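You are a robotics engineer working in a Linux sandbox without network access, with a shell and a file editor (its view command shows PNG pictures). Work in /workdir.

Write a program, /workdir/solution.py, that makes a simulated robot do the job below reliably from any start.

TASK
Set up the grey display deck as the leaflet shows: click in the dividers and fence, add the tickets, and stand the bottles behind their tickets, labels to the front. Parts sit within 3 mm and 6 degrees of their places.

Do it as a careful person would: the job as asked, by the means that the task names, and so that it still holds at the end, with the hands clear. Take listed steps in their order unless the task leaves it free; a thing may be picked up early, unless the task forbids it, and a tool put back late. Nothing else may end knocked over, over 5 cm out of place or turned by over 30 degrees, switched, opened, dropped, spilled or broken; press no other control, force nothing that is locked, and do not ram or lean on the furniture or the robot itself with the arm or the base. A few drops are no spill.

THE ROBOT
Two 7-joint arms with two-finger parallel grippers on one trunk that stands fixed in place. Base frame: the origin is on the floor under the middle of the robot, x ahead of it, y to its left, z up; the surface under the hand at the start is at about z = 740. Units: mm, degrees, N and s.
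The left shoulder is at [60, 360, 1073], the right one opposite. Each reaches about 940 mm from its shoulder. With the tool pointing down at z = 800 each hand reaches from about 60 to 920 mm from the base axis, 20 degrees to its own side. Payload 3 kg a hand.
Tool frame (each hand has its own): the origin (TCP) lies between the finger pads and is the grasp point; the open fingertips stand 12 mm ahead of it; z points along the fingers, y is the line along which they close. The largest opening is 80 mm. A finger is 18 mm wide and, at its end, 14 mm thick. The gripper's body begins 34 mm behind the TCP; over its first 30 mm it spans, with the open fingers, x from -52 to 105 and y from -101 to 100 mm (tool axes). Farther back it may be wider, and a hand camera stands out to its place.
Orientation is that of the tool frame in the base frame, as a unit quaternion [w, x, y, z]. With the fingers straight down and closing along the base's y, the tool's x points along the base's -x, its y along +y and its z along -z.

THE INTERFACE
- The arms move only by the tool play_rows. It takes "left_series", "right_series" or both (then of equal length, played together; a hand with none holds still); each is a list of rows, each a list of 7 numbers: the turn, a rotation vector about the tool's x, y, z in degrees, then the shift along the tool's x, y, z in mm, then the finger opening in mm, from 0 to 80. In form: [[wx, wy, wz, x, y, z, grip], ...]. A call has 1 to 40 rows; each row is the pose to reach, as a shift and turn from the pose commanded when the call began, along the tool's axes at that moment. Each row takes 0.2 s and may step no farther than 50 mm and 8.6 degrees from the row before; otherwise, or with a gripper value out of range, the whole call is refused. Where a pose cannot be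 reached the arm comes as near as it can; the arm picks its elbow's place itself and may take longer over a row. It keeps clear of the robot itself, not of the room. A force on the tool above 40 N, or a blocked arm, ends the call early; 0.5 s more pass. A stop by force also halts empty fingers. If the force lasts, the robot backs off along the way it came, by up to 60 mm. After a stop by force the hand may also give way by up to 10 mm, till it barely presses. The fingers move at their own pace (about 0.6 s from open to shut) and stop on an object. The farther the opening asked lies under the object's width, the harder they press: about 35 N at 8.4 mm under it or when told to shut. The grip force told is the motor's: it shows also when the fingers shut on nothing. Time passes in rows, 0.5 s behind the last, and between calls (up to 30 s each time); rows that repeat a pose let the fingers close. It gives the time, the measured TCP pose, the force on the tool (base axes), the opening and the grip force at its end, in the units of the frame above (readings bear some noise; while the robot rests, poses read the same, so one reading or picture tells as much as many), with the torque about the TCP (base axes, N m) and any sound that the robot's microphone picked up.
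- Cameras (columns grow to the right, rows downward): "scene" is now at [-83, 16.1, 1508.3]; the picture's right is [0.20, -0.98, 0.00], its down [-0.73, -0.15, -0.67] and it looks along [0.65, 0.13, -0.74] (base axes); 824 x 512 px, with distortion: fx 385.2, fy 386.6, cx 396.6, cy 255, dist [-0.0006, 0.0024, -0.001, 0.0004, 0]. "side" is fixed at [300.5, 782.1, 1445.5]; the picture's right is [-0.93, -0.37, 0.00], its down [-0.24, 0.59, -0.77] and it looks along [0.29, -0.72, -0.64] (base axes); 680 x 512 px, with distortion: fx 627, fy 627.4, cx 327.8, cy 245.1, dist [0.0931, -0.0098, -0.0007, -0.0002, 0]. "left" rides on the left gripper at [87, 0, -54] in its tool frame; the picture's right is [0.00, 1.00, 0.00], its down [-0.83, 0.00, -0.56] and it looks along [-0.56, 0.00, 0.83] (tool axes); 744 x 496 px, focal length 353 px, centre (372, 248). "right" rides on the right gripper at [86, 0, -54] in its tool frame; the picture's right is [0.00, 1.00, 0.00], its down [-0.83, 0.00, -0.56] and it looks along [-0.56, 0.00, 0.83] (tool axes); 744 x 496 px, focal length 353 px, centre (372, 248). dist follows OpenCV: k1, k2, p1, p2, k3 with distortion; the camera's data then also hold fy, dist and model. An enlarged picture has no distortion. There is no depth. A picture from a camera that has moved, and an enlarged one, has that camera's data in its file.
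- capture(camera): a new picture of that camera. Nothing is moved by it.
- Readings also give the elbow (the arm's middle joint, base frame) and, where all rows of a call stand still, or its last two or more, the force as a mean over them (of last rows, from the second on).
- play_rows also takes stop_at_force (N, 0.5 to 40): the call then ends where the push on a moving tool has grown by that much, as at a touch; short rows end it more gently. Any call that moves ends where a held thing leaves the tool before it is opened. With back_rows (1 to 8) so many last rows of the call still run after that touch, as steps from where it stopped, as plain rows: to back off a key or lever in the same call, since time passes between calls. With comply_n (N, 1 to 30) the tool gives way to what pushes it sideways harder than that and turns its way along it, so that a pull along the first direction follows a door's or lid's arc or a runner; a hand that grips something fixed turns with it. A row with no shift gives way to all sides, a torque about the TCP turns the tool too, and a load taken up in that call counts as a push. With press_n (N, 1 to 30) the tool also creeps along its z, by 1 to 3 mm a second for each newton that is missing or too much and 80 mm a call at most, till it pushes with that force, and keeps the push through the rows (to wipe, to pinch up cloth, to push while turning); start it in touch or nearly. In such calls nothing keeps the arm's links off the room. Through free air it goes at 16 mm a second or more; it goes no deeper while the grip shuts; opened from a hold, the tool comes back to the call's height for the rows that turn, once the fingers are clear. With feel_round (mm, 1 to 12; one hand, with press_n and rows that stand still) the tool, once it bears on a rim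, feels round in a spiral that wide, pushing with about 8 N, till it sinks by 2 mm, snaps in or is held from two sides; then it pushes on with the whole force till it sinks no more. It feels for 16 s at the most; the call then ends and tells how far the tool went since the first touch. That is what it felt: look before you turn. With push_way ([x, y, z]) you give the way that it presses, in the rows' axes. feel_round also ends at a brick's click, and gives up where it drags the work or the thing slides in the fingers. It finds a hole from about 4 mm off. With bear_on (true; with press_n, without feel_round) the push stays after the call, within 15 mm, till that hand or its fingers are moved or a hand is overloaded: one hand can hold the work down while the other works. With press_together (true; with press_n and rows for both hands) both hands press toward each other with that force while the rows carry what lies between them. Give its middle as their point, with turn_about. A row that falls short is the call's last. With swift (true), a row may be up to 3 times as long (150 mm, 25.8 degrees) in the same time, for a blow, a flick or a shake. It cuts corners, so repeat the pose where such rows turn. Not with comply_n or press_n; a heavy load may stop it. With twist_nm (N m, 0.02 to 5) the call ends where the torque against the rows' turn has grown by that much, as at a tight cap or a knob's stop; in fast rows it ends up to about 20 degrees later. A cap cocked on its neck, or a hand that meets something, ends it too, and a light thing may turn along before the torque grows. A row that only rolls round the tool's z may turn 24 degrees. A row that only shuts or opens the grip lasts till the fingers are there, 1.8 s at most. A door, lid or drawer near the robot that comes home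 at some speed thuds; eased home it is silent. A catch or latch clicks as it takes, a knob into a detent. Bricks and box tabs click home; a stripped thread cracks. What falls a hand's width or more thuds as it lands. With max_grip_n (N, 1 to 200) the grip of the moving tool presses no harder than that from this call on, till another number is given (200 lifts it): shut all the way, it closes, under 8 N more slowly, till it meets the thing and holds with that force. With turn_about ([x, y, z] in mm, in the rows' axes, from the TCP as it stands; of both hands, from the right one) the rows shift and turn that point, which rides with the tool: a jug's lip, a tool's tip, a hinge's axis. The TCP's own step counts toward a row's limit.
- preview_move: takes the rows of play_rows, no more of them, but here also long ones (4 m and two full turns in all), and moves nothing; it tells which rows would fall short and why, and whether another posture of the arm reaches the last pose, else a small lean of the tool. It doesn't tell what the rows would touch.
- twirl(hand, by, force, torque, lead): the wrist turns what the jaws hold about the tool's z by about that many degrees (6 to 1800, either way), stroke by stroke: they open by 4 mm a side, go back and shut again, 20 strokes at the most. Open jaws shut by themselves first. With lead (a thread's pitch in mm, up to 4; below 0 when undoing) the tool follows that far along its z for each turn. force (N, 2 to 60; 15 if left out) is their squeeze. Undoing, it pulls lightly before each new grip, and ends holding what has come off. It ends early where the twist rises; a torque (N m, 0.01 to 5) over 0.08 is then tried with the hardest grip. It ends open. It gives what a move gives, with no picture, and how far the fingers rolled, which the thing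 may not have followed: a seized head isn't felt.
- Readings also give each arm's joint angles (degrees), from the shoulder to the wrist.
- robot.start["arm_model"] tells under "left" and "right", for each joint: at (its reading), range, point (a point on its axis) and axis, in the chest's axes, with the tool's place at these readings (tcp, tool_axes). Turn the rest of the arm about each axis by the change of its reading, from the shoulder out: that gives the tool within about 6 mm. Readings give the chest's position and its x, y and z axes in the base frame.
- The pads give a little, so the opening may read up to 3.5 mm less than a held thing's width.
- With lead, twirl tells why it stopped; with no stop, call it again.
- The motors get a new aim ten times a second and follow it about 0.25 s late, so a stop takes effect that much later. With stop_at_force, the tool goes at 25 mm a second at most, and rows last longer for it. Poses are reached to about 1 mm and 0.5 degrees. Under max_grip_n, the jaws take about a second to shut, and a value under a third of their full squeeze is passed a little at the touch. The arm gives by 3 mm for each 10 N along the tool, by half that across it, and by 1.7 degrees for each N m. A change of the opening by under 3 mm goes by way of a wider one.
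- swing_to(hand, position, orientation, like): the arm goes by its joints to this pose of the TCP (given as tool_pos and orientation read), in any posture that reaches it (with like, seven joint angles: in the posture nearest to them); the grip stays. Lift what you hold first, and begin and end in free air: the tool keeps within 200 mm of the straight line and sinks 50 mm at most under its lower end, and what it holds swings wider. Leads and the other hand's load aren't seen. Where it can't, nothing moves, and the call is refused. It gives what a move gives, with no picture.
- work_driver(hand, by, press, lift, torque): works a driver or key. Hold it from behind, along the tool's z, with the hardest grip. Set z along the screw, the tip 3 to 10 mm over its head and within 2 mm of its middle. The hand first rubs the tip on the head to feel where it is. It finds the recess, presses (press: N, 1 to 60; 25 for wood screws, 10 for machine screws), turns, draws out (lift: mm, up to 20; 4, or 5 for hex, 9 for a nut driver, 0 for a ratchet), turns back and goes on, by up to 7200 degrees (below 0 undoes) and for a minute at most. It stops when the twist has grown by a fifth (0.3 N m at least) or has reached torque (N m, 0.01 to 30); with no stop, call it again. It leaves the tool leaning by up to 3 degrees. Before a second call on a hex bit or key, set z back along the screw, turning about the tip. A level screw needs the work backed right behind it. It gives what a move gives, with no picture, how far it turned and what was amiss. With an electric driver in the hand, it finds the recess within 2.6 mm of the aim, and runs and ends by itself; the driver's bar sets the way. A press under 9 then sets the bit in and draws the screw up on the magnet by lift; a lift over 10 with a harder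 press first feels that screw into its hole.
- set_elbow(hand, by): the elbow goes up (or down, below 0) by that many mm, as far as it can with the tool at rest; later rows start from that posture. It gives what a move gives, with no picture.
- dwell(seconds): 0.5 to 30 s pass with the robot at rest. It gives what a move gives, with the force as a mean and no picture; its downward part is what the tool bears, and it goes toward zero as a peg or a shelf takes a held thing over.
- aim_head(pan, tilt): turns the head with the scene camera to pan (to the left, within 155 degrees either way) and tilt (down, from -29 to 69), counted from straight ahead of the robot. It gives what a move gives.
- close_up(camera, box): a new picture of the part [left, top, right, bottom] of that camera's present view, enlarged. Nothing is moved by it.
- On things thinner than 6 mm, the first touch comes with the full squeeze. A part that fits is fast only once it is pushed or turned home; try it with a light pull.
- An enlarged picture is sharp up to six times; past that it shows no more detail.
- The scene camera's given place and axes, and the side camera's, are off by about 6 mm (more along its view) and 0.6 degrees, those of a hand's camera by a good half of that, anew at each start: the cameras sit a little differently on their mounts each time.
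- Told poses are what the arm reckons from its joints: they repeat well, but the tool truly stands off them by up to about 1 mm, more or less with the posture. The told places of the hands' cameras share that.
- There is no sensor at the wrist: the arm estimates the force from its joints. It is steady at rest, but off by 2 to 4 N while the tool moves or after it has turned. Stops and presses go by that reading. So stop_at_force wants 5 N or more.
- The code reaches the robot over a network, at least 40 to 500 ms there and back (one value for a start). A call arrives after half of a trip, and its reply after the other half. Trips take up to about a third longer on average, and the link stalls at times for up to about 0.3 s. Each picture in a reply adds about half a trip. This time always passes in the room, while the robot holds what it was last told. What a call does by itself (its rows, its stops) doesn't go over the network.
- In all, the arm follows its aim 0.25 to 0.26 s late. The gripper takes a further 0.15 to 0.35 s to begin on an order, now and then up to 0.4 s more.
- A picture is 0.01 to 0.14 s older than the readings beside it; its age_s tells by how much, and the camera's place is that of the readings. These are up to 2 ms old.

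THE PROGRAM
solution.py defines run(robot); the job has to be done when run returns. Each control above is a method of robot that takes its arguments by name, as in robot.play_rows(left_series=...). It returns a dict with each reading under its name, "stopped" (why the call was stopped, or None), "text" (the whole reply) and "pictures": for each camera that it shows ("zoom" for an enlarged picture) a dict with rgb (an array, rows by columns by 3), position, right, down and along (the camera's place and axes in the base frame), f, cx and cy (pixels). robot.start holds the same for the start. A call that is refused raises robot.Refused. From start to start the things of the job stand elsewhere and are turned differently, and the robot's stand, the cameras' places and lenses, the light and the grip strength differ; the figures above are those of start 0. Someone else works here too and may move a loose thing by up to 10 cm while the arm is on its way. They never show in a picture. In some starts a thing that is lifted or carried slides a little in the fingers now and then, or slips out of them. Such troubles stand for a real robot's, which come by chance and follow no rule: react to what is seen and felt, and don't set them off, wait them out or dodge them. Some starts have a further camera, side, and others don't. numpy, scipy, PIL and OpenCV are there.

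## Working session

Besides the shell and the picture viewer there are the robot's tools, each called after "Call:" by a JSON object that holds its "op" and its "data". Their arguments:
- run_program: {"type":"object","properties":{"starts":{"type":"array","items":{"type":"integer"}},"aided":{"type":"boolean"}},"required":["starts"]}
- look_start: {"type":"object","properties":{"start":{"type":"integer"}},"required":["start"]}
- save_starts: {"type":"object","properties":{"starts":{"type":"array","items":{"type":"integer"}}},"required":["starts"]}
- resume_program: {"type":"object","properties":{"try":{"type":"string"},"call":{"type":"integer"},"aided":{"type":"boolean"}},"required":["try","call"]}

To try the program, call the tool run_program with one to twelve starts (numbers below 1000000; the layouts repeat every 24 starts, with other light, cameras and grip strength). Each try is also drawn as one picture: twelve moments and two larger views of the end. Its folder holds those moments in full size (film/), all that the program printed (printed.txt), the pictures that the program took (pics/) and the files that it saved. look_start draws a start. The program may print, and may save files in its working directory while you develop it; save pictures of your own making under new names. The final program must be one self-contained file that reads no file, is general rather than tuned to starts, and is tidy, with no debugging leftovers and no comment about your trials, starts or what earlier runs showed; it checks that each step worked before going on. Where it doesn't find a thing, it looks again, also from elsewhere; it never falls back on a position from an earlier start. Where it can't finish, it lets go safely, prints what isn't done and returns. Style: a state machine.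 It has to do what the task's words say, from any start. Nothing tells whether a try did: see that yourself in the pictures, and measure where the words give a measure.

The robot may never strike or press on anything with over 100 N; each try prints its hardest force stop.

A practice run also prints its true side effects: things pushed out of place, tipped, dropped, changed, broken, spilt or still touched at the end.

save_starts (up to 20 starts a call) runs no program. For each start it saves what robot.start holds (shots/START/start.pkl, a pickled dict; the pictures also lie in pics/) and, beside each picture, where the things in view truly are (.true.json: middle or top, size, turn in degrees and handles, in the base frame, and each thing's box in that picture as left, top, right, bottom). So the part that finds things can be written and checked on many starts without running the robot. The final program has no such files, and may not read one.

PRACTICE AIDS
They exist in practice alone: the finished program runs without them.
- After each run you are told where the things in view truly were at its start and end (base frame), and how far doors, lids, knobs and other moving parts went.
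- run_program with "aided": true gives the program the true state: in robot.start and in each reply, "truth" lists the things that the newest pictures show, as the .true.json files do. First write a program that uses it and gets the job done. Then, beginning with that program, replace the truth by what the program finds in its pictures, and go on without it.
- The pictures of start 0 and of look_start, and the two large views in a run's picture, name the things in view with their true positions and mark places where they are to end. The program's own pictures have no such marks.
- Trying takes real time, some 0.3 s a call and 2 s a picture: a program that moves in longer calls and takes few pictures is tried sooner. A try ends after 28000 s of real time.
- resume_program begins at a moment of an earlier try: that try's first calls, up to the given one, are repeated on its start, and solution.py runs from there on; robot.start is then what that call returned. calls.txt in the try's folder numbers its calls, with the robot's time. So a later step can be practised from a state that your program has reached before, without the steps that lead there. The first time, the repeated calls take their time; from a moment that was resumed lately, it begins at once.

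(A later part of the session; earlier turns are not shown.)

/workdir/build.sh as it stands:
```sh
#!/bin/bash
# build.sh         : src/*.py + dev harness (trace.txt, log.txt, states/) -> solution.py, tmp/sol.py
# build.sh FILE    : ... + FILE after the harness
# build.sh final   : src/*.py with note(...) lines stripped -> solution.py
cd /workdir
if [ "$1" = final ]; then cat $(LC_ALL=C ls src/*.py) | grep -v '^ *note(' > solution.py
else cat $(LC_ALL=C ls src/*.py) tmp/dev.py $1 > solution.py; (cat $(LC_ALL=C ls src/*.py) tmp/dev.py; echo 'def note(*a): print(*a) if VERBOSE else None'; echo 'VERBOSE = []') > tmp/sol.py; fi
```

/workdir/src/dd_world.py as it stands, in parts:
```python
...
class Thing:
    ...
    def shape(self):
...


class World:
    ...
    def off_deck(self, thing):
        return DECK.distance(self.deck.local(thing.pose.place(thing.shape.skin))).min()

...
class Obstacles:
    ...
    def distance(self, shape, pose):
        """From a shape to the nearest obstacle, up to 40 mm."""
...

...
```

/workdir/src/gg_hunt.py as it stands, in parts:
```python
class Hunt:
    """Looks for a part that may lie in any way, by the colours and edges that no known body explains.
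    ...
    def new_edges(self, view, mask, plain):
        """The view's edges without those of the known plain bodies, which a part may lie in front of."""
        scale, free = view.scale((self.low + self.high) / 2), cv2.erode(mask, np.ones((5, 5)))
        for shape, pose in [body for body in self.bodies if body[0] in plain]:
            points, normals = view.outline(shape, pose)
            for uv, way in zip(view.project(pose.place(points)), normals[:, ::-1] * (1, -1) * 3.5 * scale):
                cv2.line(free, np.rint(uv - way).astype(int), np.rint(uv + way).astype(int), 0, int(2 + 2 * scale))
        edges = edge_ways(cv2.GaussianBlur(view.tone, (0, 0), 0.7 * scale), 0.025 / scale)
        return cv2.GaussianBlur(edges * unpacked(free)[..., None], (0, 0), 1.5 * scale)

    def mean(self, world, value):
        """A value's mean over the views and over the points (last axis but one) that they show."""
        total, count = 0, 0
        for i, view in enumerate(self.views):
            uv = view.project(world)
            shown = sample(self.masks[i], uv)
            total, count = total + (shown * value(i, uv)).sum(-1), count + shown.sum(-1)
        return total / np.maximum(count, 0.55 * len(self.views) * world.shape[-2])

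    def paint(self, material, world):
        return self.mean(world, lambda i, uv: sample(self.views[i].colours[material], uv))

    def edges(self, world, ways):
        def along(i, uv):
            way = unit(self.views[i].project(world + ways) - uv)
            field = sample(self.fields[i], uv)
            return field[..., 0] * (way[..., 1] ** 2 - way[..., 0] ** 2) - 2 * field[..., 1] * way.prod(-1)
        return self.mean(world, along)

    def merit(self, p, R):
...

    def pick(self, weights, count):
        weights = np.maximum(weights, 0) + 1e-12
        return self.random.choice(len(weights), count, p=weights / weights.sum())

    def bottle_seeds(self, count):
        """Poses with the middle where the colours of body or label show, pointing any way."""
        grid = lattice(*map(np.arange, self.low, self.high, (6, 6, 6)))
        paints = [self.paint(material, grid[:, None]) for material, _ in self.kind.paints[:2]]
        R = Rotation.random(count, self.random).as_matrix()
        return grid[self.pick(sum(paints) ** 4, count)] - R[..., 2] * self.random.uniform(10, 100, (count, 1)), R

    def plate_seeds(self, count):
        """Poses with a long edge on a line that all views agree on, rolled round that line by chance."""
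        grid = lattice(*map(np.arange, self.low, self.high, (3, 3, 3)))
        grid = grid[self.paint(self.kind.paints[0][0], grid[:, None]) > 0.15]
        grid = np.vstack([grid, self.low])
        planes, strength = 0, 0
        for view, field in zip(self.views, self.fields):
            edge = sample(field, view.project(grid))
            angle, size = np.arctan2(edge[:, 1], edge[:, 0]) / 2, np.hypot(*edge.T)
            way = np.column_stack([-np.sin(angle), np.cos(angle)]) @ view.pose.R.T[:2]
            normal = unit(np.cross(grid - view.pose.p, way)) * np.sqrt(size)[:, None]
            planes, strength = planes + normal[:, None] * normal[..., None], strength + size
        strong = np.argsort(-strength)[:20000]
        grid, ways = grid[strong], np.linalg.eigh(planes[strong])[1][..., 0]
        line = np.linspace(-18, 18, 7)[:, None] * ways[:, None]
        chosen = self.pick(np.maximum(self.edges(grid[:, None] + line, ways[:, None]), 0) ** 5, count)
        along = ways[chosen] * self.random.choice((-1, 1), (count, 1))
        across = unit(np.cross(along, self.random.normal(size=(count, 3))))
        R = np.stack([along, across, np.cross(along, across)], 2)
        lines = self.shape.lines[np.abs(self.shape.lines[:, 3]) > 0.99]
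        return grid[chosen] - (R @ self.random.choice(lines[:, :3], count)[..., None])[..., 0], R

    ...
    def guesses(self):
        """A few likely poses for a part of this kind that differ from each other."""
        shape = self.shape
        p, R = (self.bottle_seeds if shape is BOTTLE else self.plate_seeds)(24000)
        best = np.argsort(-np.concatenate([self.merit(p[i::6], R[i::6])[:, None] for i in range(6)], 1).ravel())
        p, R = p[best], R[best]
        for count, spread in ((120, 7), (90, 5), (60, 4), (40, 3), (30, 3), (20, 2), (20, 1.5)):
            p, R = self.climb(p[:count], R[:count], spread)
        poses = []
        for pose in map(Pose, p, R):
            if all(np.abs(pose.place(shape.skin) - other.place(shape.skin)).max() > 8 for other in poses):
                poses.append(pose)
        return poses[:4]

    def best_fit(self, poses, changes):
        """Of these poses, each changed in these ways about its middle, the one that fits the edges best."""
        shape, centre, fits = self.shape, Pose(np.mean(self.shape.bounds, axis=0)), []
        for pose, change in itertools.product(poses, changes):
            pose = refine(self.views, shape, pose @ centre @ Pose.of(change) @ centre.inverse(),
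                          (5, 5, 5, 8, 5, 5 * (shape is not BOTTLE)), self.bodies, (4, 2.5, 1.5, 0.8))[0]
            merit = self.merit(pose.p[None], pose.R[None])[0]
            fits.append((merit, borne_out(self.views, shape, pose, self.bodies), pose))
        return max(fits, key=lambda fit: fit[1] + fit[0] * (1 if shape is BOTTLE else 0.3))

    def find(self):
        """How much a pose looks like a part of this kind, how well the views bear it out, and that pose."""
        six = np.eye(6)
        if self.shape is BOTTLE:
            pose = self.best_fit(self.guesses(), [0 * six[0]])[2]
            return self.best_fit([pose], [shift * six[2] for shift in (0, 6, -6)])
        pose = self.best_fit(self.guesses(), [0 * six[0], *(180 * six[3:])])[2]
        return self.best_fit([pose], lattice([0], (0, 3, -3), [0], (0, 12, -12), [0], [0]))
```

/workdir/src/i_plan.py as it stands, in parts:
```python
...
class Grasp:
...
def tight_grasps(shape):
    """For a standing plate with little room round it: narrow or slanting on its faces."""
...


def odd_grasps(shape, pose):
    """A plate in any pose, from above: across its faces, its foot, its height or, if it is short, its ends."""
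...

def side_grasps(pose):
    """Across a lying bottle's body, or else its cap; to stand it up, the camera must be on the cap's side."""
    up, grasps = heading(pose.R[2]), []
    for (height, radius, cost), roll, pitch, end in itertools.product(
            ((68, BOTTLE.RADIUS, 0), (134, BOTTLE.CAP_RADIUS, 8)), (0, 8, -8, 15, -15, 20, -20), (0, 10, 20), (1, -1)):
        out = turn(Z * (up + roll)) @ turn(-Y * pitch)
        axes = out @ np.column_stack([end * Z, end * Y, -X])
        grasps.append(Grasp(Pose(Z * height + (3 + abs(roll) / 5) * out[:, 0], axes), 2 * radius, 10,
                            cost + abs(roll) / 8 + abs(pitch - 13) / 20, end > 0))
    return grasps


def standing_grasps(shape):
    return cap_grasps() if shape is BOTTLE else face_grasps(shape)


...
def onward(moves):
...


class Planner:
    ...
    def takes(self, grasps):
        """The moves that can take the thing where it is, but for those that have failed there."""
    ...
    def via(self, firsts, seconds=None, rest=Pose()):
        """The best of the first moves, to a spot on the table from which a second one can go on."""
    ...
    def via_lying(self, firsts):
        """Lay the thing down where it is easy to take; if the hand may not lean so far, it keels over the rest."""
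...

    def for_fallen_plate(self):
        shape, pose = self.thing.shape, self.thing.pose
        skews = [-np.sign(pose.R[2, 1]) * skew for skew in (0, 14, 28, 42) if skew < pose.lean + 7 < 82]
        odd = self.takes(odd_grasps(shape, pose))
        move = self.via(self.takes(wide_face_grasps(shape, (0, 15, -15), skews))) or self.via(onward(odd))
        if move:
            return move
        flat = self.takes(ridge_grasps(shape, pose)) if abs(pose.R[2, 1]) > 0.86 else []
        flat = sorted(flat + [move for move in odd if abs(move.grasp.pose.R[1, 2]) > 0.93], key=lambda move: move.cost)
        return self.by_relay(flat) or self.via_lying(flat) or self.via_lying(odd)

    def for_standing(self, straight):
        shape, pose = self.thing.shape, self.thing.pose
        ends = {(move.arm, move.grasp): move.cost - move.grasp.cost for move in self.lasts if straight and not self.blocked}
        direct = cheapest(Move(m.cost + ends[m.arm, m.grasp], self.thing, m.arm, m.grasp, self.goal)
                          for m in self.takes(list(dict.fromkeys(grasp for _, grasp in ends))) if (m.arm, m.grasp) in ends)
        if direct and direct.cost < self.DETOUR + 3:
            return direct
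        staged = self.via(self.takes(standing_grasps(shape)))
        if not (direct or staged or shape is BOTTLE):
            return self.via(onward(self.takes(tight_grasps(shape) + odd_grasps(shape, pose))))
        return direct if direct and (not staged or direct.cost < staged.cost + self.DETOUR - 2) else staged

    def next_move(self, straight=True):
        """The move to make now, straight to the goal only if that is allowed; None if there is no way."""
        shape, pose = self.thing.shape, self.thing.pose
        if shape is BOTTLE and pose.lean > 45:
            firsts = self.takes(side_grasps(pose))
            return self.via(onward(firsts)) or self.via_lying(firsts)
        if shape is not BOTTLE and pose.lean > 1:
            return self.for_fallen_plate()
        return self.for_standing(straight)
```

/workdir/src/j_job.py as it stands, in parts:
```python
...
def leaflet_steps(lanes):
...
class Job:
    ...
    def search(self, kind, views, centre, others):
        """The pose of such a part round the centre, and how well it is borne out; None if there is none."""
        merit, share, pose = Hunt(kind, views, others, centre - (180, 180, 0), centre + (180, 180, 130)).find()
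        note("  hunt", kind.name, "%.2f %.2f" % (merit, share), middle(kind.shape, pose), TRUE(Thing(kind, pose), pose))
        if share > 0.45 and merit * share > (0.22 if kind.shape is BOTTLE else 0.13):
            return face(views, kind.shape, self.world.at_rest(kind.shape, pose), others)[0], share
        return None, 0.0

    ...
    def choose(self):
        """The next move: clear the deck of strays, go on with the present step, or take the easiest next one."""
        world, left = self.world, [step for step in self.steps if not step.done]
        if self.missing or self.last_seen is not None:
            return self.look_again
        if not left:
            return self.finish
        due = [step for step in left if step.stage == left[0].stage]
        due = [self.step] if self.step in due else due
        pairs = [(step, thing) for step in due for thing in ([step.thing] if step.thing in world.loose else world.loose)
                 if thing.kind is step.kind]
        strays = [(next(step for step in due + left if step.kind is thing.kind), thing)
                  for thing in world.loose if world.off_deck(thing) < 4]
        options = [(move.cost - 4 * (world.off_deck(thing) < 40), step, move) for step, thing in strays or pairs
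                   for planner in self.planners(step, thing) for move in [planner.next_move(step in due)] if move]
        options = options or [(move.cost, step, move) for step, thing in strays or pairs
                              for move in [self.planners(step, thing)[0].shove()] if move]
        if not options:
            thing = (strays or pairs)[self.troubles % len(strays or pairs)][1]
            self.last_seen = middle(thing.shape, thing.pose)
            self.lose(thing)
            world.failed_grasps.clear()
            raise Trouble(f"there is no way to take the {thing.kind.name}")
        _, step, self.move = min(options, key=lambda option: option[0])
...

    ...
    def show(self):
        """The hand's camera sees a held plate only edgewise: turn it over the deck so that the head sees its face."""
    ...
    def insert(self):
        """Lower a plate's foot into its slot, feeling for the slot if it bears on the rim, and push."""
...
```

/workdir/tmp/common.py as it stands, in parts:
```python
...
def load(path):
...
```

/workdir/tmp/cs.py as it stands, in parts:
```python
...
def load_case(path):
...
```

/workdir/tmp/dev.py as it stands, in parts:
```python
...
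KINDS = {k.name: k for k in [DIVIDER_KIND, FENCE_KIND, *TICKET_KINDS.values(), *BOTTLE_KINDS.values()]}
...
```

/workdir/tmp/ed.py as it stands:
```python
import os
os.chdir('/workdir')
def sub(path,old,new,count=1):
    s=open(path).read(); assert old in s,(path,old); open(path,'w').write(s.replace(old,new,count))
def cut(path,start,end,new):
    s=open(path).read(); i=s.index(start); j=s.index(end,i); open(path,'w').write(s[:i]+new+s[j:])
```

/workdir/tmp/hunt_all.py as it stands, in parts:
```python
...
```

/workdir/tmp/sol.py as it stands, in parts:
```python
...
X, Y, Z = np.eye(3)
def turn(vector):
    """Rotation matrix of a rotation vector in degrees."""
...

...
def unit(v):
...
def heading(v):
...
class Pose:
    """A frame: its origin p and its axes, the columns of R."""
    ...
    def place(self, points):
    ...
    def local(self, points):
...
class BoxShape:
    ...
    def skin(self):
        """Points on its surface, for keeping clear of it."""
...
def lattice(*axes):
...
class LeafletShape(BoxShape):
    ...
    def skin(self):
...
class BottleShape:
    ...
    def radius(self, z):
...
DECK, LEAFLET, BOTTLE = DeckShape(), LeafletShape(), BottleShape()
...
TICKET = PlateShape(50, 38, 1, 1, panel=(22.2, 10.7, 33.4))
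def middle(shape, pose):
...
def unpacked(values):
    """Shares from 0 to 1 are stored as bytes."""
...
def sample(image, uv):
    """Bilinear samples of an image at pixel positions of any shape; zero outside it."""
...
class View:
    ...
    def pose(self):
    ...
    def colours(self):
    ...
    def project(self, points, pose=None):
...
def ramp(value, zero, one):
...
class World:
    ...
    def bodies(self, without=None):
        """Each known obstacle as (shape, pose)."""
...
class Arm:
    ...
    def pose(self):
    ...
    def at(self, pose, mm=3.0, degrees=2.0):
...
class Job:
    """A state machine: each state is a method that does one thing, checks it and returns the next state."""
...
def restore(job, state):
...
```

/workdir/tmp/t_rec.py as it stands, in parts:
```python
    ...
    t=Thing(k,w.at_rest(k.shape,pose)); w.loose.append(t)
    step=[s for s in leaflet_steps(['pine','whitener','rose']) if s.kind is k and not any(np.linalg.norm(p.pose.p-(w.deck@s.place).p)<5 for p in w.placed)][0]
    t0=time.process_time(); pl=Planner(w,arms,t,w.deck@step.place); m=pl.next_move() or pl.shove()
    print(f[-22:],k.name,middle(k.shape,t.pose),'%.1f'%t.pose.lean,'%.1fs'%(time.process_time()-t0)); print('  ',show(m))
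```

View /workdir/runs/022_start28/film.png

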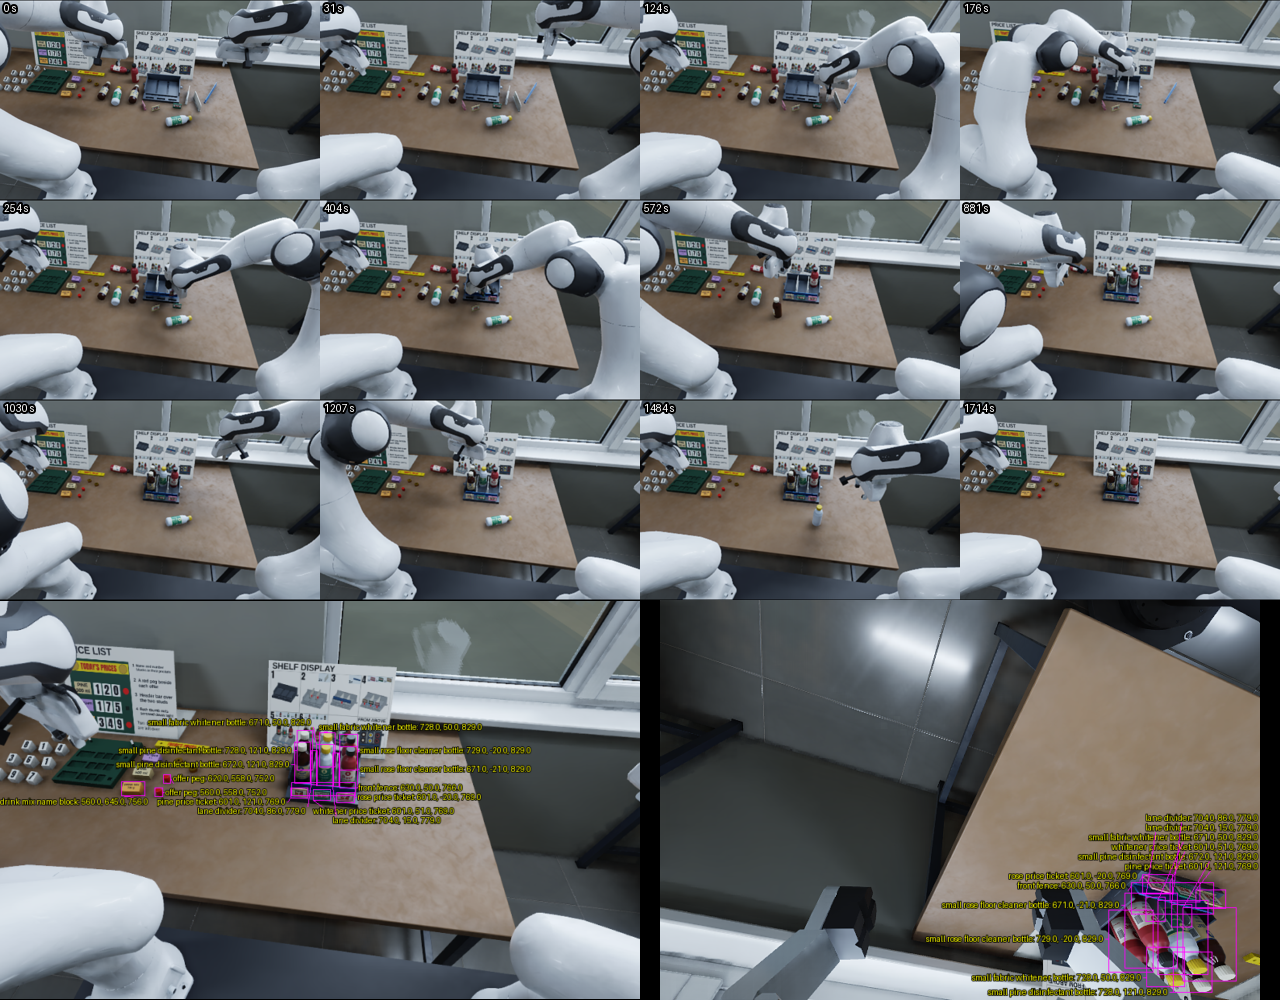

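```bash
cd /workdir/tmp && grep "==\|s [a-z_]*: \|still" ../runs/022_start24/log.txt | awk '$1>656 && $1<1000' | grep -v "still.* 0\.[6-9]" | cut -c1-140 | head -20; cat > st.py <<'EOF'
from cs import *
import sol
class Rob:
    Refused=ZeroDivisionError
    def __init__(s,n=0): s.start=pickle.load(open(f'/workdir/shots/{n}/start.pkl','rb'))
def job_at(path):
    n=int(path.split('_start')[1].split('/')[0])%24
    job=Job(Rob(n)); st=pickle.load(open(path,'rb')); restore(job,st); job.link.readings.update(st['readings']); return job
def table(job):
    w=job.world
    for t in w.loose+w.placed: print('  ',t.kind.name,'placed' if t in w.placed else 'loose',w.deck.local(middle(t.shape,t.pose)).round(),'lean %.0f yaw %.0f'%(t.pose.lean,t.pose.yaw)) if t.shape is BOTTLE else 0
    print('  todo',[s.title for s in job.steps if not s.done],'missing',[k.name for k in job.missing])
if __name__=='__main__':
    for p in sys.argv[1:]: print(p); table(job_at(p))
EOF
python st.py ../runs/022_start24/states/1009.pkl $(ls ../runs/022_start30/states/2001*.pkl | head -1); cat ../src/d_kinematics.py
```

```text
659 1270s approach: the pine bottle is not where it was
669 1290s   still divider 0.59 [-0.5  1.3  0.   0.   0.  -0.5]
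669 1290s   still pine bottle 0.55 [ 1.4  1.5  0.3  0.   0.  -0. ]
705 1371s   still rose bottle 0.59 [ 1.5 -0.   0.5  0.   0.   0. ]
705 1371s   still pine bottle 0.57 [ 1.3  1.2 -0.1  0.   0.   3. ]
723 1411s look_again: the pine bottle is nowhere to be seen
786 1546s look_again: the pine bottle is nowhere to be seen
796 1566s   still pine bottle 0.58 [-0.7  0.3 -0.   0.   0.   0. ]
852 1688s look_again: the pine bottle is nowhere to be seen
860 1708s   still pine bottle 0.57 [-0.7  0.5 -0.2  0.   0.   0.2]
860 1708s   still divider 0.56 [-0.5  1.4 -0.1  0.   0.  -0.5]
868 1728s   still pine bottle 0.49 [ 1.3 -1.   0.5 -0.6 -1.  -0. ]
868 1728s == the back pine bottle left cost 0.4 grasp [  0.   0. 137.] 27.4 skew 0.0 tilt 0 to [729.5 121.8 758. ] -180 
892 1758s == the front pine bottle left cost 2.8 grasp [ 2.7 -1.2 68.5] 48.0 skew 0.0 tilt 10 to [583.2 310.9 740. ] 72 
908 1793s == the front pine bottle left cost 0.4 grasp [  0.   0. 137.] 27.4 skew 0.0 tilt 0 to [672.5 121.8 758. ] -180 
919 1815s hover: the left arm was stopped: the held thing left the tool
929 1836s   still pine bottle 0.58 [ 0.  -0.  -0.9 -0.5  0.5 -0. ]
929 1836s   still pine bottle 0.45 [-2.6 -1.2  0.1  0.   0.   3. ]
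929 1836s == the back rose bottle right cost 0.8 grasp [  0.   0. 137.] 27.4 skew 0.0 tilt 0 to [729.8 -19.6 758. ] -180 
952 1872s == the back pine bottle left cost 1.8 grasp [  0.   0. 137.] 27.4 skew 0.0 tilt 0 to [673.3 281.  740. ] 96 
../runs/022_start24/states/1009.pkl
   rose bottle loose [207. 329.   5.] lean 90 yaw 4
   pine bottle loose [52. 62. 50.] lean 73 yaw 128
   pine bottle loose [ 85. 230.  53.] lean 0 yaw 96
   whitener bottle placed [141.  -0.  71.] lean 0 yaw -180
   whitener bottle placed [84.  0. 71.] lean 0 yaw -180
   rose bottle placed [141. -71.  71.] lean 0 yaw -180
  todo ['the back pine bottle', 'the front pine bottle', 'the front rose bottle'] missing []
../runs/022_start30/states/20011.pkl
   whitener bottle loose [-110. -205.   53.] lean 0 yaw 72
   rose bottle loose [186. 320.   6.] lean 91 yaw 6
   pine bottle loose [-217.  356.    5.] lean 86 yaw 45
   pine bottle loose [ 70. 230.  53.] lean 0 yaw 120
   rose bottle loose [-125.  -40.   53.] lean 0 yaw 0
   whitener bottle loose [96. 11. 36.] lean 90 yaw 97
  todo ['the back pine bottle', 'the back whitener bottle', 'the back rose bottle', 'the front pine bottle', 'the front whitener bottle', 'the front rose bottle'] missing []
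# ----------------------------------------------------------------------------
# Kinematics of an arm
# ----------------------------------------------------------------------------

class Chain:
    """Forward and inverse kinematics for many postures at once."""
    MARGINS = np.array([8, 8, 8, 12, 10, 8, 12])     # kept from the joints' limits
    EASE = np.array([10, 10, 10, 15, 10, 10, 10])    # a joint feels strained this near to them

    def __init__(self, model, chest):
        self.at = np.array(model["at"], float)
        self.low = np.array(model["range"])[:, 0] + self.MARGINS
        self.high = np.array(model["range"])[:, 1] - self.MARGINS
        self.low[3] = max(self.low[3], 42.0)         # the elbow is never planned straighter
        self.points = chest.place(model["point"])
        self.axes = unit(model["axis"]) @ chest.R.T
        self.tool = chest @ Pose(model["tcp"], Rotation.from_matrix(np.transpose(model["tool_axes"])).as_matrix())

    def forward(self, q):
        """Tool positions and axes, and each joint's point and axis, for postures q."""
        R, t = np.broadcast_to(np.eye(3), (len(q), 3, 3)), np.zeros((len(q), 3))
        points, axes = [], []
        for point, axis, angle in zip(self.points, self.axes, np.radians(q - self.at).T):
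            points.append(R @ point + t)
            axes.append(R @ axis)
            k = np.cross(np.eye(3), axis)
            R = R @ (np.eye(3) + np.sin(angle)[:, None, None] * k + (1 - np.cos(angle))[:, None, None] * (k @ k))
            t = points[-1] - R @ point
        return R @ self.tool.p + t, R @ self.tool.R, np.stack(points, 1), np.stack(axes, 1)

    def inward(self, point):
        """The level direction from a point to the shoulder."""
        return unit((self.points[0] - point) * (1, 1, 0))

    def inverse(self, poses, like=None):
        """For each pose the easiest posture, or the one near like, and its strain: infinite out of reach."""
        p, R = np.array([pose.p for pose in poses]), np.array([pose.R for pose in poses])
        if like is not None:
            return self.converge(p, R, np.broadcast_to(like, (len(p), 7)))
        swivels = (0,) if min(pose.lean for pose in poses) > 140 else (-70, 0, 70)
        seeds = lattice(swivels, np.linspace(self.low[6], self.high[6], 7)[1::2])
        p, R = np.repeat(p, len(seeds), 0), np.repeat(R, len(seeds), 0)
        q = np.tile([0.0, 15, 10, 110, 0, 70, 0], (len(p), 1))
        q[:, 0] = self.axes[0, 2] * np.degrees(np.arctan2(*(p - self.points[0])[:, 1::-1].T)) - 10
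        q[:, [4, 6]] = np.tile(seeds, (len(poses), 1))
        q, strain = self.converge(p, R, q)
        best = strain.reshape(len(poses), -1).argmin(1) + len(seeds) * np.arange(len(poses))
        return q[best], strain[best]

    def converge(self, p, R, q):
        elbow = q[:, 2]
        for step in range(24):
            tcp, axes_now, points, axes = self.forward(q)
            spin = Rotation.from_matrix(R @ axes_now.transpose(0, 2, 1)).as_rotvec()
            error = np.hstack([(p - tcp) / 300, spin])
            J = np.concatenate([np.cross(axes, tcp[:, None] - points) / 300, axes], 2).transpose(0, 2, 1)
            settle = np.zeros_like(q)
            settle[:, 2] = np.radians(elbow - q[:, 2]) * (0.3 if step < 17 else 0)
            wanted = error[..., None] - J @ settle[..., None]
            change = J.transpose(0, 2, 1) @ np.linalg.solve(J @ J.transpose(0, 2, 1) + 0.003 * np.eye(6), wanted)
            change = np.degrees(change[..., 0] + settle)
            change /= np.maximum(np.abs(change).max(1, keepdims=True) / 25, 1)
            q = np.clip(q + change, self.low - 1, self.high + 1)
        room = np.minimum(q - self.low, self.high - q)
        strain = 2 * np.exp(-room / self.EASE).sum(1) + (q[:, 4] / 60) ** 2 + ((q[:, 2] - 10) / 40) ** 2
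        strain[(np.abs(error).max(1) > 0.004) | (room.min(1) < 0)] = np.inf
        return q, strain

    def balls(self, q):
        """Centres of balls that cover the forearm and wrist in one posture."""
        points = self.forward(np.array([q], float))[2][0]
        return np.vstack([np.linspace(points[3], points[4], 6), (points[4] + points[6]) / 2])
```

```bash
cd /workdir && python - <<'EOF'
import sys; sys.path.insert(0,'tmp')
from ed import *
H='src/gg_hunt.py'
sub(H,'''        return cv2.GaussianBlur(edges * unpacked(free)[..., None], (0, 0), 1.5 * scale)''',
'''        return cv2.GaussianBlur(edges * unpacked(free)[..., None], (0, 0), (2.2 if self.shape is BOTTLE else 1.5) * scale)''')
cut(H,'    def edges(self, world, ways):','    def pick(','''    def edges(self, lines):
        """How well edges show along lines, a function that gives their points and ways for a view."""
        total, count = 0, 0
        for view, mask, field in zip(self.views, self.masks, self.fields):
            world, ways = lines(view)
            uv = view.project(world)
            way, edge, shown = unit(view.project(world + ways) - uv), sample(field, uv), sample(mask, uv)
            along = edge[..., 0] * (way[..., 1] ** 2 - way[..., 0] ** 2) - 2 * edge[..., 1] * way.prod(-1)
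            total, count = total + (shown * along).sum(-1), count + shown.sum(-1)
        return total / np.maximum(count, 0.55 * len(self.views) * world.shape[-2])

    def merit(self, p, R):
        def placed(points):
            return points @ R.transpose(0, 2, 1) + p[:, None]

        def contour(view):
            z, side = lattice((10, 25, 40, 55, 70, 85, 100, 109, 116, 131, 139), (1, -1)).T[..., None]
            axis = R[:, None, :, 2]
            out = side * unit(np.cross(axis, view.pose.p - placed(Z[None] * 70)))
            return placed(z * Z) + out * BOTTLE.radius(z), axis + out * (BOTTLE.radius(z + 0.5) - BOTTLE.radius(z - 0.5))
        paints = [self.paint(material, placed(points)) for material, points in self.kind.paints]
        if self.shape is BOTTLE:
            merit = (paints[0] + 0.15) * (paints[2] + 0.4) * (np.maximum(self.edges(contour), 0) + 0.08) * 2
        else:
            lines = self.shape.lines[::len(self.shape.lines) // 60]
            sketch = placed(lines[:, :3]), lines[:, 3:] @ R.transpose(0, 2, 1)
            merit = (paints[0] + 0.3) * self.edges(lambda view: sketch)
        sunk = self.low[2] - placed(self.shape.skin[::7])[..., 2].min(1)
        return merit * ramp(sunk, 12, 2)

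''')
cut(H,'    def mean(self, world, value):','    def edges(self, lines)','''    def paint(self, material, world):
        """A material's mean share over the views and over the points (last axis but one) that they show."""
        total, count = 0, 0
        for view, mask in zip(self.views, self.masks):
            uv = view.project(world)
            shown = sample(mask, uv)
            total, count = total + (shown * sample(view.colours[material], uv)).sum(-1), count + shown.sum(-1)
        return total / np.maximum(count, 0.55 * len(self.views) * world.shape[-2])

''')
sub(H,'''        line = np.linspace(-18, 18, 7)[:, None] * ways[:, None]
        chosen = self.pick(np.maximum(self.edges(grid[:, None] + line, ways[:, None]), 0) ** 5, count)''',
'''        line = grid[:, None] + np.linspace(-18, 18, 7)[:, None] * ways[:, None], ways[:, None]
        chosen = self.pick(np.maximum(self.edges(lambda view: line), 0) ** 5, count)''')
cut(H,'    def bottle_seeds','    def plate_seeds','''    def bottle_seeds(self, count):
        """Poses with the body where its colours show: standing on the table or the deck, level, or pointing any way."""
        grid = lattice(*map(np.arange, self.low, self.high, (6, 6, 6)))
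        paints = [self.paint(material, grid[:, None]) for material, _ in self.kind.paints[:2]]
        spots = grid[self.pick((paints[0] + 0.7 * paints[1]) ** 4, count)] + self.random.uniform(-3, 3, (count, 3))
        axes = self.random.normal(size=(count, 3))
        axes[::3, 2], axes[1::6] = 0, Z
        axes = unit(axes)
        p = spots - axes * self.random.uniform(5, 105, (count, 1))
        p[::6, 2], p[1::12, 2], p[7::12, 2] = self.low[2] + np.array([BOTTLE.RADIUS, 0, DECK.HEIGHT])
        across = unit(np.cross(axes, self.random.normal(size=(count, 3))))
        return p, np.stack([across, np.cross(axes, across), axes], 2)

''')
sub(H,'''            if all(np.abs(pose.place(shape.skin) - other.place(shape.skin)).max() > 8 for other in poses):''',
'''            if all(shape.distance(other.local(pose.place(shape.skin))).max() > 6 for other in poses):''')
sub(H,"fit[1] + fit[0] * (1 if shape is BOTTLE else 0.3)","fit[1] + fit[0] * (0.6 if shape is BOTTLE else 0.3)")
sub('src/j_job.py','for thing in world.loose if world.off_deck(thing) < 4]','for thing in world.loose if world.off_deck(thing) < 4]')
sub('src/dd_world.py','''        return DECK.distance(self.deck.local(thing.pose.place(thing.shape.skin))).min()''',
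'''        """How far a thing is from the deck, as seen from above."""
        return DECK.distance(self.deck.local(thing.pose.place(thing.shape.skin)) * (1, 1, 0)).min()''')
EOF
./build.sh; cd tmp; cat > pick_cases.py <<'EOF'
import pickle,glob,numpy as np,shutil,os
seen={}; os.makedirs('bcases',exist_ok=True)
for f in sorted(glob.glob('../runs/022*/cases/*.pkl'),key=lambda f:(f.split('/')[2],int(f.split('/')[-1][:-4]))):
    if int(f.split('/')[-1][:-4])>3000: continue
    c=pickle.load(open(f,'rb'))
    for name in c['missing']:
        if 'bottle' not in name: continue
        known=[]
        for n,s,pl in c['things']:
            if n==name:
                import cv2
                known.append(s[:3]+cv2.Rodrigues(np.radians(s[3:]))[0][:,2]*71)
        tr=[t for t in c['truth'] if all(x in t['name'] for x in name.split()) and all(np.linalg.norm(np.array(t['centre'])-m)>6 for m in known)]
        for t in tr[-1:]:
            if np.abs(np.array(t['centre'])-c['centre'])[:2].max()<130:
                key=(f.split('/')[2],name,tuple(np.round(np.array(t['centre'])/8)))
                seen.setdefault(key,[]).append(f)
out=sorted({f for k,v in seen.items() for f in v[:2]})
open('cb.txt','w').write('\n'.join(out)+'\n'); print(len(seen),len(out))
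EOF
python pick_cases.py; export OMP_NUM_THREADS=1; time (awk 'NR%2' cb.txt | xargs python hunt_all.py & awk 'NR%2==0' cb.txt | xargs python hunt_all.py; wait) | sort -k2
```

```text
18 31
ok 022_start23/1585.pkl rose bottle m1.13 s0.71 err0.4 dt0 tilt73 2.1s
ok 022_start23/1603.pkl pine bottle m1.24 s0.68 err1.4 dt1 tilt91 1.9s
BAD 022_start23/1708.pkl pine bottle m1.69 s0.58 err3.7 dt0 tilt91 1.9s
ok 022_start23/291.pkl rose bottle m0.44 s0.71 err1.2 dt0 tilt0 2.0s
ok 022_start23/300.pkl rose bottle m0.33 s0.60 err1.5 dt1 tilt0 2.5s
BAD 022_start23/959.pkl pine bottle m1.36 s0.60 err7.5 dt-0 tilt90 1.9s
ok 022_start23/978.pkl pine bottle m1.16 s0.66 err1.2 dt0 tilt90 2.5s
ok 022_start24/1129.pkl pine bottle m1.30 s0.64 err0.8 dt1 tilt0 1.6s
ok 022_start24/1139.pkl pine bottle m1.18 s0.56 err0.5 dt1 tilt0 1.7s
BAD 022_start24/224.pkl rose bottle m0.70 s0.44 err3.8 dt1 tilt0 1.7s
ok 022_start24/232.pkl rose bottle m0.76 s0.39 err2.8 dt4 tilt0 2.3s
ok 022_start24/353.pkl pine bottle m1.42 s0.60 err1.3 dt0 tilt91 2.1s
ok 022_start24/363.pkl pine bottle m1.61 s0.49 err2.1 dt1 tilt91 2.8s
ok 022_start24/575.pkl whitener bottle m1.35 s0.83 err1.3 dt0 tilt89 2.2s
ok 022_start24/669.pkl pine bottle m1.55 s0.59 err0.9 dt3 tilt91 2.9s
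BAD 022_start24/733.pkl pine bottle m1.76 s0.49 err3.9 dt-2 tilt91 2.4s
ok 022_start24/929.pkl pine bottle m1.35 s0.60 err0.9 dt0 tilt70 2.0s
ok 022_start25/264.pkl pine bottle m1.12 s0.68 err1.0 dt0 tilt0 1.9s
ok 022_start25/273.pkl pine bottle m1.26 s0.68 err1.8 dt1 tilt0 1.6s
ok 022_start28/323.pkl pine bottle m1.24 s0.72 err1.1 dt0 tilt0 2.0s
ok 022_start28/332.pkl pine bottle m1.56 s0.71 err1.0 dt1 tilt0 2.0s
ok 022_start28/445.pkl pine bottle m0.62 s0.75 err1.2 dt0 tilt0 2.4s
ok 022_start28/454.pkl pine bottle m0.86 s0.73 err1.7 dt1 tilt0 2.6s
ok 022_start28/784.pkl whitener bottle m0.74 s0.83 err1.1 dt0 tilt0 2.2s
ok 022_start28/792.pkl whitener bottle m0.63 s0.91 err1.4 dt0 tilt0 2.3s
ok 022_start30/233.pkl rose bottle m1.52 s0.80 err1.7 dt-0 tilt54 2.0s
ok 022_start30/242.pkl rose bottle m1.17 s0.77 err1.7 dt-0 tilt54 2.8s
ok 022_start30/471.pkl pine bottle m1.72 s0.68 err0.8 dt1 tilt91 2.4s
ok 022_start30/479.pkl pine bottle m1.76 s0.63 err0.9 dt1 tilt91 2.6s
ok 022_start30/632.pkl whitener bottle m1.18 s0.83 err1.3 dt0 tilt85 2.7s
ok 022_start30/642.pkl whitener bottle m1.17 s0.79 err1.3 dt0 tilt85 3.1s
real	0m38.751s
user	1m9.772s
sys	0m0.698s
```

```bash
cd /workdir && python - <<'EOF'
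import sys; sys.path.insert(0,'tmp')
from ed import *
sub('src/gg_hunt.py','for shift in (0, 6, -6)]','for shift in np.arange(-9, 10, 3)]')
EOF
./build.sh; cd tmp; cat > hunt_neg.py <<'EOF'
from cs import *
import random
random.seed(int(sys.argv[1]))
fs=sorted(glob.glob('../runs/022_start2[3458]/cases/*.pkl')); random.shuffle(fs); n=0
for f in fs:
    c,views,w=load_case(f)
    tr=[t for t in c['truth'] if 'centre' in t]
    name=random.choice(list(KINDS)[int(sys.argv[2]):int(sys.argv[3])]); k=KINDS[name]
    if name in c['missing']: continue
    m,s,p=Hunt(k,views,w.bodies(),c['centre']-(180,180,0),c['centre']+(180,180,130)).find()
    print(name,"m%.2f s%.2f ms%.2f"%(m,s,m*s),middle(k.shape,p).round(),c['missing'],flush=True); n+=1
    if n>int(sys.argv[4]): break
EOF
export OMP_NUM_THREADS=1; (python hunt_neg.py 1 5 8 45 > n1.txt & python hunt_neg.py 2 0 5 16 > n2.txt; wait); sed 's/.* m0/m0/' n1.txt | sort -k3 -r | head -8; sort -t's' -k3 n2.txt | awk '{print}' | sed 's/\(.*\) \(ms[0-9.]*\)/\2 \1/' | sort -r | head -6; (awk 'NR%2' cb.txt | xargs python hunt_all.py & awk 'NR%2==0' cb.txt | xargs python hunt_all.py; wait) | grep BAD
```

```text
m0.51 s0.40 ms0.21 [785. 561. 785.] ['pine bottle']
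m0.53 s0.35 ms0.19 [797. 529. 824.] ['pine bottle']
m0.24 s0.61 ms0.15 [598. 241. 762.] ['pine bottle']
m0.42 s0.33 ms0.14 [807. 564. 767.] ['pine bottle']
m0.21 s0.66 ms0.14 [747. 234. 813.] ['rose bottle']
m0.27 s0.51 ms0.14 [599.  24. 770.] ['pine bottle']
m0.34 s0.39 ms0.13 [647. 207. 846.] ['rose bottle']
m0.21 s0.61 ms0.13 [598. 241. 763.] ['pine bottle']
ms0.24 divider m0.60 s0.39 [ 956. -421.  846.] ['pine bottle']
ms0.16 whitener ticket m0.26 s0.60 [647. 573. 846.] ['pine bottle']
ms0.16 fence m0.36 s0.44 [673. -71. 825.] ['pine bottle']
ms0.14 fence m0.30 s0.47 [737. -50. 755.] ['rose bottle']
ms0.13 divider m0.36 s0.37 [848. 573. 794.] ['pine bottle']
ms0.11 fence m0.24 s0.46 [549. 132. 817.] ['pine bottle']
BAD 022_start23/1603.pkl pine bottle m1.41 s0.58 err4.0 dt-0 tilt91 2.2s
BAD 022_start23/1708.pkl pine bottle m1.69 s0.58 err3.7 dt0 tilt91 2.0s
BAD 022_start23/959.pkl pine bottle m1.36 s0.60 err7.5 dt-0 tilt90 2.6s
BAD 022_start24/224.pkl rose bottle m0.70 s0.44 err3.8 dt1 tilt0 2.6s
BAD 022_start24/733.pkl pine bottle m1.76 s0.49 err3.9 dt-2 tilt91 2.6s
```

```bash
cd /workdir && python - <<'EOF'
import sys; sys.path.insert(0,'tmp')
from ed import *
P='src/i_plan.py'
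cut(P,'def side_grasps(pose):','def standing_grasps','''def side_grasps(pose, places=((68, 10, 0),), pitches=(5, 12, 20)):
    """Across a lying bottle, at places (height, slack, cost); to stand it up, the camera must be on the cap's side."""
    up, grasps = heading(pose.R[2]), []
    for (height, slack, cost), roll, pitch, end in itertools.product(places, (0, 8, -8, 15, -15, 22, -22), pitches, (1, -1)):
        out = turn(Z * (up + roll)) @ turn(-Y * pitch)
        axes = out @ np.column_stack([end * Z, end * Y, -X])
        grasps.append(Grasp(Pose(Z * height + (3 + abs(roll) / 5) * out[:, 0], axes), 2 * float(BOTTLE.radius(height)), slack,
                            cost + abs(roll) / 8 + abs(pitch - 13) / 20, end > 0 and pitch > 0 and 50 < height < 90))
    return grasps


def odd_bottle_grasps(pose):
    """A fallen bottle wherever there is room: round its body or its cap, with more or less slack."""
    places = [(height, slack, abs(height - 65) / 25 + 10 / slack) for height in (15, 40, 65, 85, 135) for slack in (10, 4)]
    lean = pose.lean
    return side_grasps(pose, places, [pitch for pitch in range(-40, 91, 15) if abs(90 - lean - pitch) < 36])


''')
sub(P,'''            firsts = self.takes(side_grasps(pose))
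            return self.via(onward(firsts)) or self.via_lying(firsts)
''','''            return self.for_fallen_bottle()
''')
sub(P,'''    def for_fallen_plate(self):''','''    def for_fallen_bottle(self):
        pose = self.thing.pose
        firsts = self.takes(side_grasps(pose))
        move = self.via(onward(firsts)) or self.via_lying(firsts)
        if move:
            return move
        firsts = self.takes(odd_bottle_grasps(pose))
        upright = [move for move in firsts if move.grasp.onward or move.grasp.pose.lean > 135]
        return self.via(upright) or self.via_lying(firsts)

    def for_fallen_plate(self):''')
sub(P,'''        if not (direct or staged or shape is BOTTLE):
            return self.via(onward(self.takes(tight_grasps(shape) + odd_grasps(shape, pose))))
''','''        if not (direct or staged):
            grasps = odd_bottle_grasps(pose) if shape is BOTTLE else tight_grasps(shape) + odd_grasps(shape, pose)
            return self.via([move for move in self.takes(grasps) if move.grasp.pose.lean > 135])
''')
J='src/j_job.py'
sub(J,'''        if share > 0.45 and merit * share > (0.22 if kind.shape is BOTTLE else 0.13):
''','''        points = pose.place(kind.shape.skin)
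        rests = min([points[:, 2].min() - self.world.table - 30] + [shape.distance(at.local(points)).min() for shape, at in others]) < 5
        if rests and share > (0.38 if kind.shape is BOTTLE else 0.52) and merit * share > (0.13 if kind.shape is TICKET else 0.23):
''')
sub('tmp/t_rec.py',"""    step=[s for s in leaflet_steps(['pine','whitener','rose']) if s.kind is k and not any(np.linalg.norm(p.pose.p-(w.deck@s.place).p)<5 for p in w.placed)][0]""",
"""    step=[s for s in leaflet_steps(['pine','whitener','rose']) if s.kind is k and not any(np.linalg.norm(p.pose.p-(w.deck@s.place).p)<5 for p in w.placed)][0]
    print('base',w.deck.local(t.pose.p).round(),'top',w.deck.local(t.pose.place(Z*t.shape.height)).round(),[p.kind.name[0]+str(w.deck.local(p.pose.p)[0].round()) for p in w.placed if p.shape is BOTTLE])""")
EOF
./build.sh; cd tmp; R=../runs/022_start; export OMP_NUM_THREADS=1; python t_rec.py ${R}23/cases/{1585,959,1603}.pkl ${R}24/cases/929.pkl > o1.txt & python t_rec.py ${R}30/cases/{233,632,471}.pkl ${R}28/cases/445.pkl; wait; cat o1.txt
```

```text
base [127. -48.  18.] top [ 120. -163.  102.] []
_start30/cases/233.pkl rose bottle [762.27  -5.04 817.31] 53.8 1.3s
   left cost 5.8 g[ 2.93  0.   68.62] skew 0.0 slack 10 tilt 24 -> [499. 135. 739.] by [-267.   83.  -36.] yaw 48 lean 0
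base [165.   7.  24.] top [24.  3. 36.] ['r141.0', 'p141.0']
_start30/cases/632.pkl whitener bottle [733.67 105.01 787.57] 85.2 6.9s
   left cost 12.2 g[  2.82   0.   136.03] skew 0.0 slack 10 tilt 15 -> [571. 293. 763.] by [-233.  186.  -19.] yaw 147 lean 90
base [-149.  353.    5.] top [-291.  358.    5.] ['r141.0']
_start30/cases/471.pkl pine bottle [419.1  455.68 762.2 ] 90.0 0.9s
   left cost 8.1 g[ 4.54  0.64 68.4 ] skew 0.0 slack 10 tilt 9 -> [484. 315. 739.] by [  -6. -138.  -23.] yaw 72 lean 0
base [80. 70.  0.] top [ 80.  70. 142.] ['r141.0', 'p141.0', 'w141.0']
_start28/cases/445.pkl pine bottle [667.78 119.78 829.  ] 0.0 0.5s
   left cost 0.2 g[  0.   0. 137.] skew 0.0 slack 14 tilt 0 -> [672. 120. 758.] by [4. 0. 0.] yaw -180 lean 0
base [  2. 231.   4.] top [ 8. 95. 45.] ['r141.0', 'p141.0', 'w141.0', 'w84.0']
start23/cases/1585.pkl rose bottle [594.26 213.21 782.02] 73.3 2.0s
   left cost 3.5 g[ 2.99  0.   68.26] skew 0.0 slack 10 tilt 12 -> [569. 310. 740.] by [-22.  29. -22.] yaw 48 lean 0
base [144. 203.   9.] top [263. 281.   9.] ['r141.0', 'w141.0']
_start23/cases/959.pkl pine bottle [792.64 291.82 767.02] 89.9 5.7s
   left cost 13.9 g[ 2.72  0.   63.73] skew 0.0 slack 4 tilt 25 -> [484. -81. 763.] by [-249. -334.   -4.] yaw -123 lean 90
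base [152. 188.   5.] top [264. 274.   5.] ['r141.0', 'p141.0', 'w141.0', 'w84.0']
start23/cases/1603.pkl pine bottle [797.4  281.04 762.8 ] 90.0 5.4s
   left cost 11.5 g[ 6.84 -2.76 65.64] skew 0.0 slack 4 tilt 23 -> [704. 265. 740.] by [-37.  27. -23.] yaw 120 lean 0
base [116.  78.  21.] top [-13.  43.  69.] ['r141.0', 'w141.0', 'w84.0', 'p141.0']
_start24/cases/929.pkl pine bottle [639.81 111.53 803.1 ] 70.1 10.3s
   left cost 8.9 g[ 1.93  0.   87.3 ] skew 0.0 slack 10 tilt 30 -> [643. 311. 740.] by [-61. 182. -39.] yaw 48 lean 0
```

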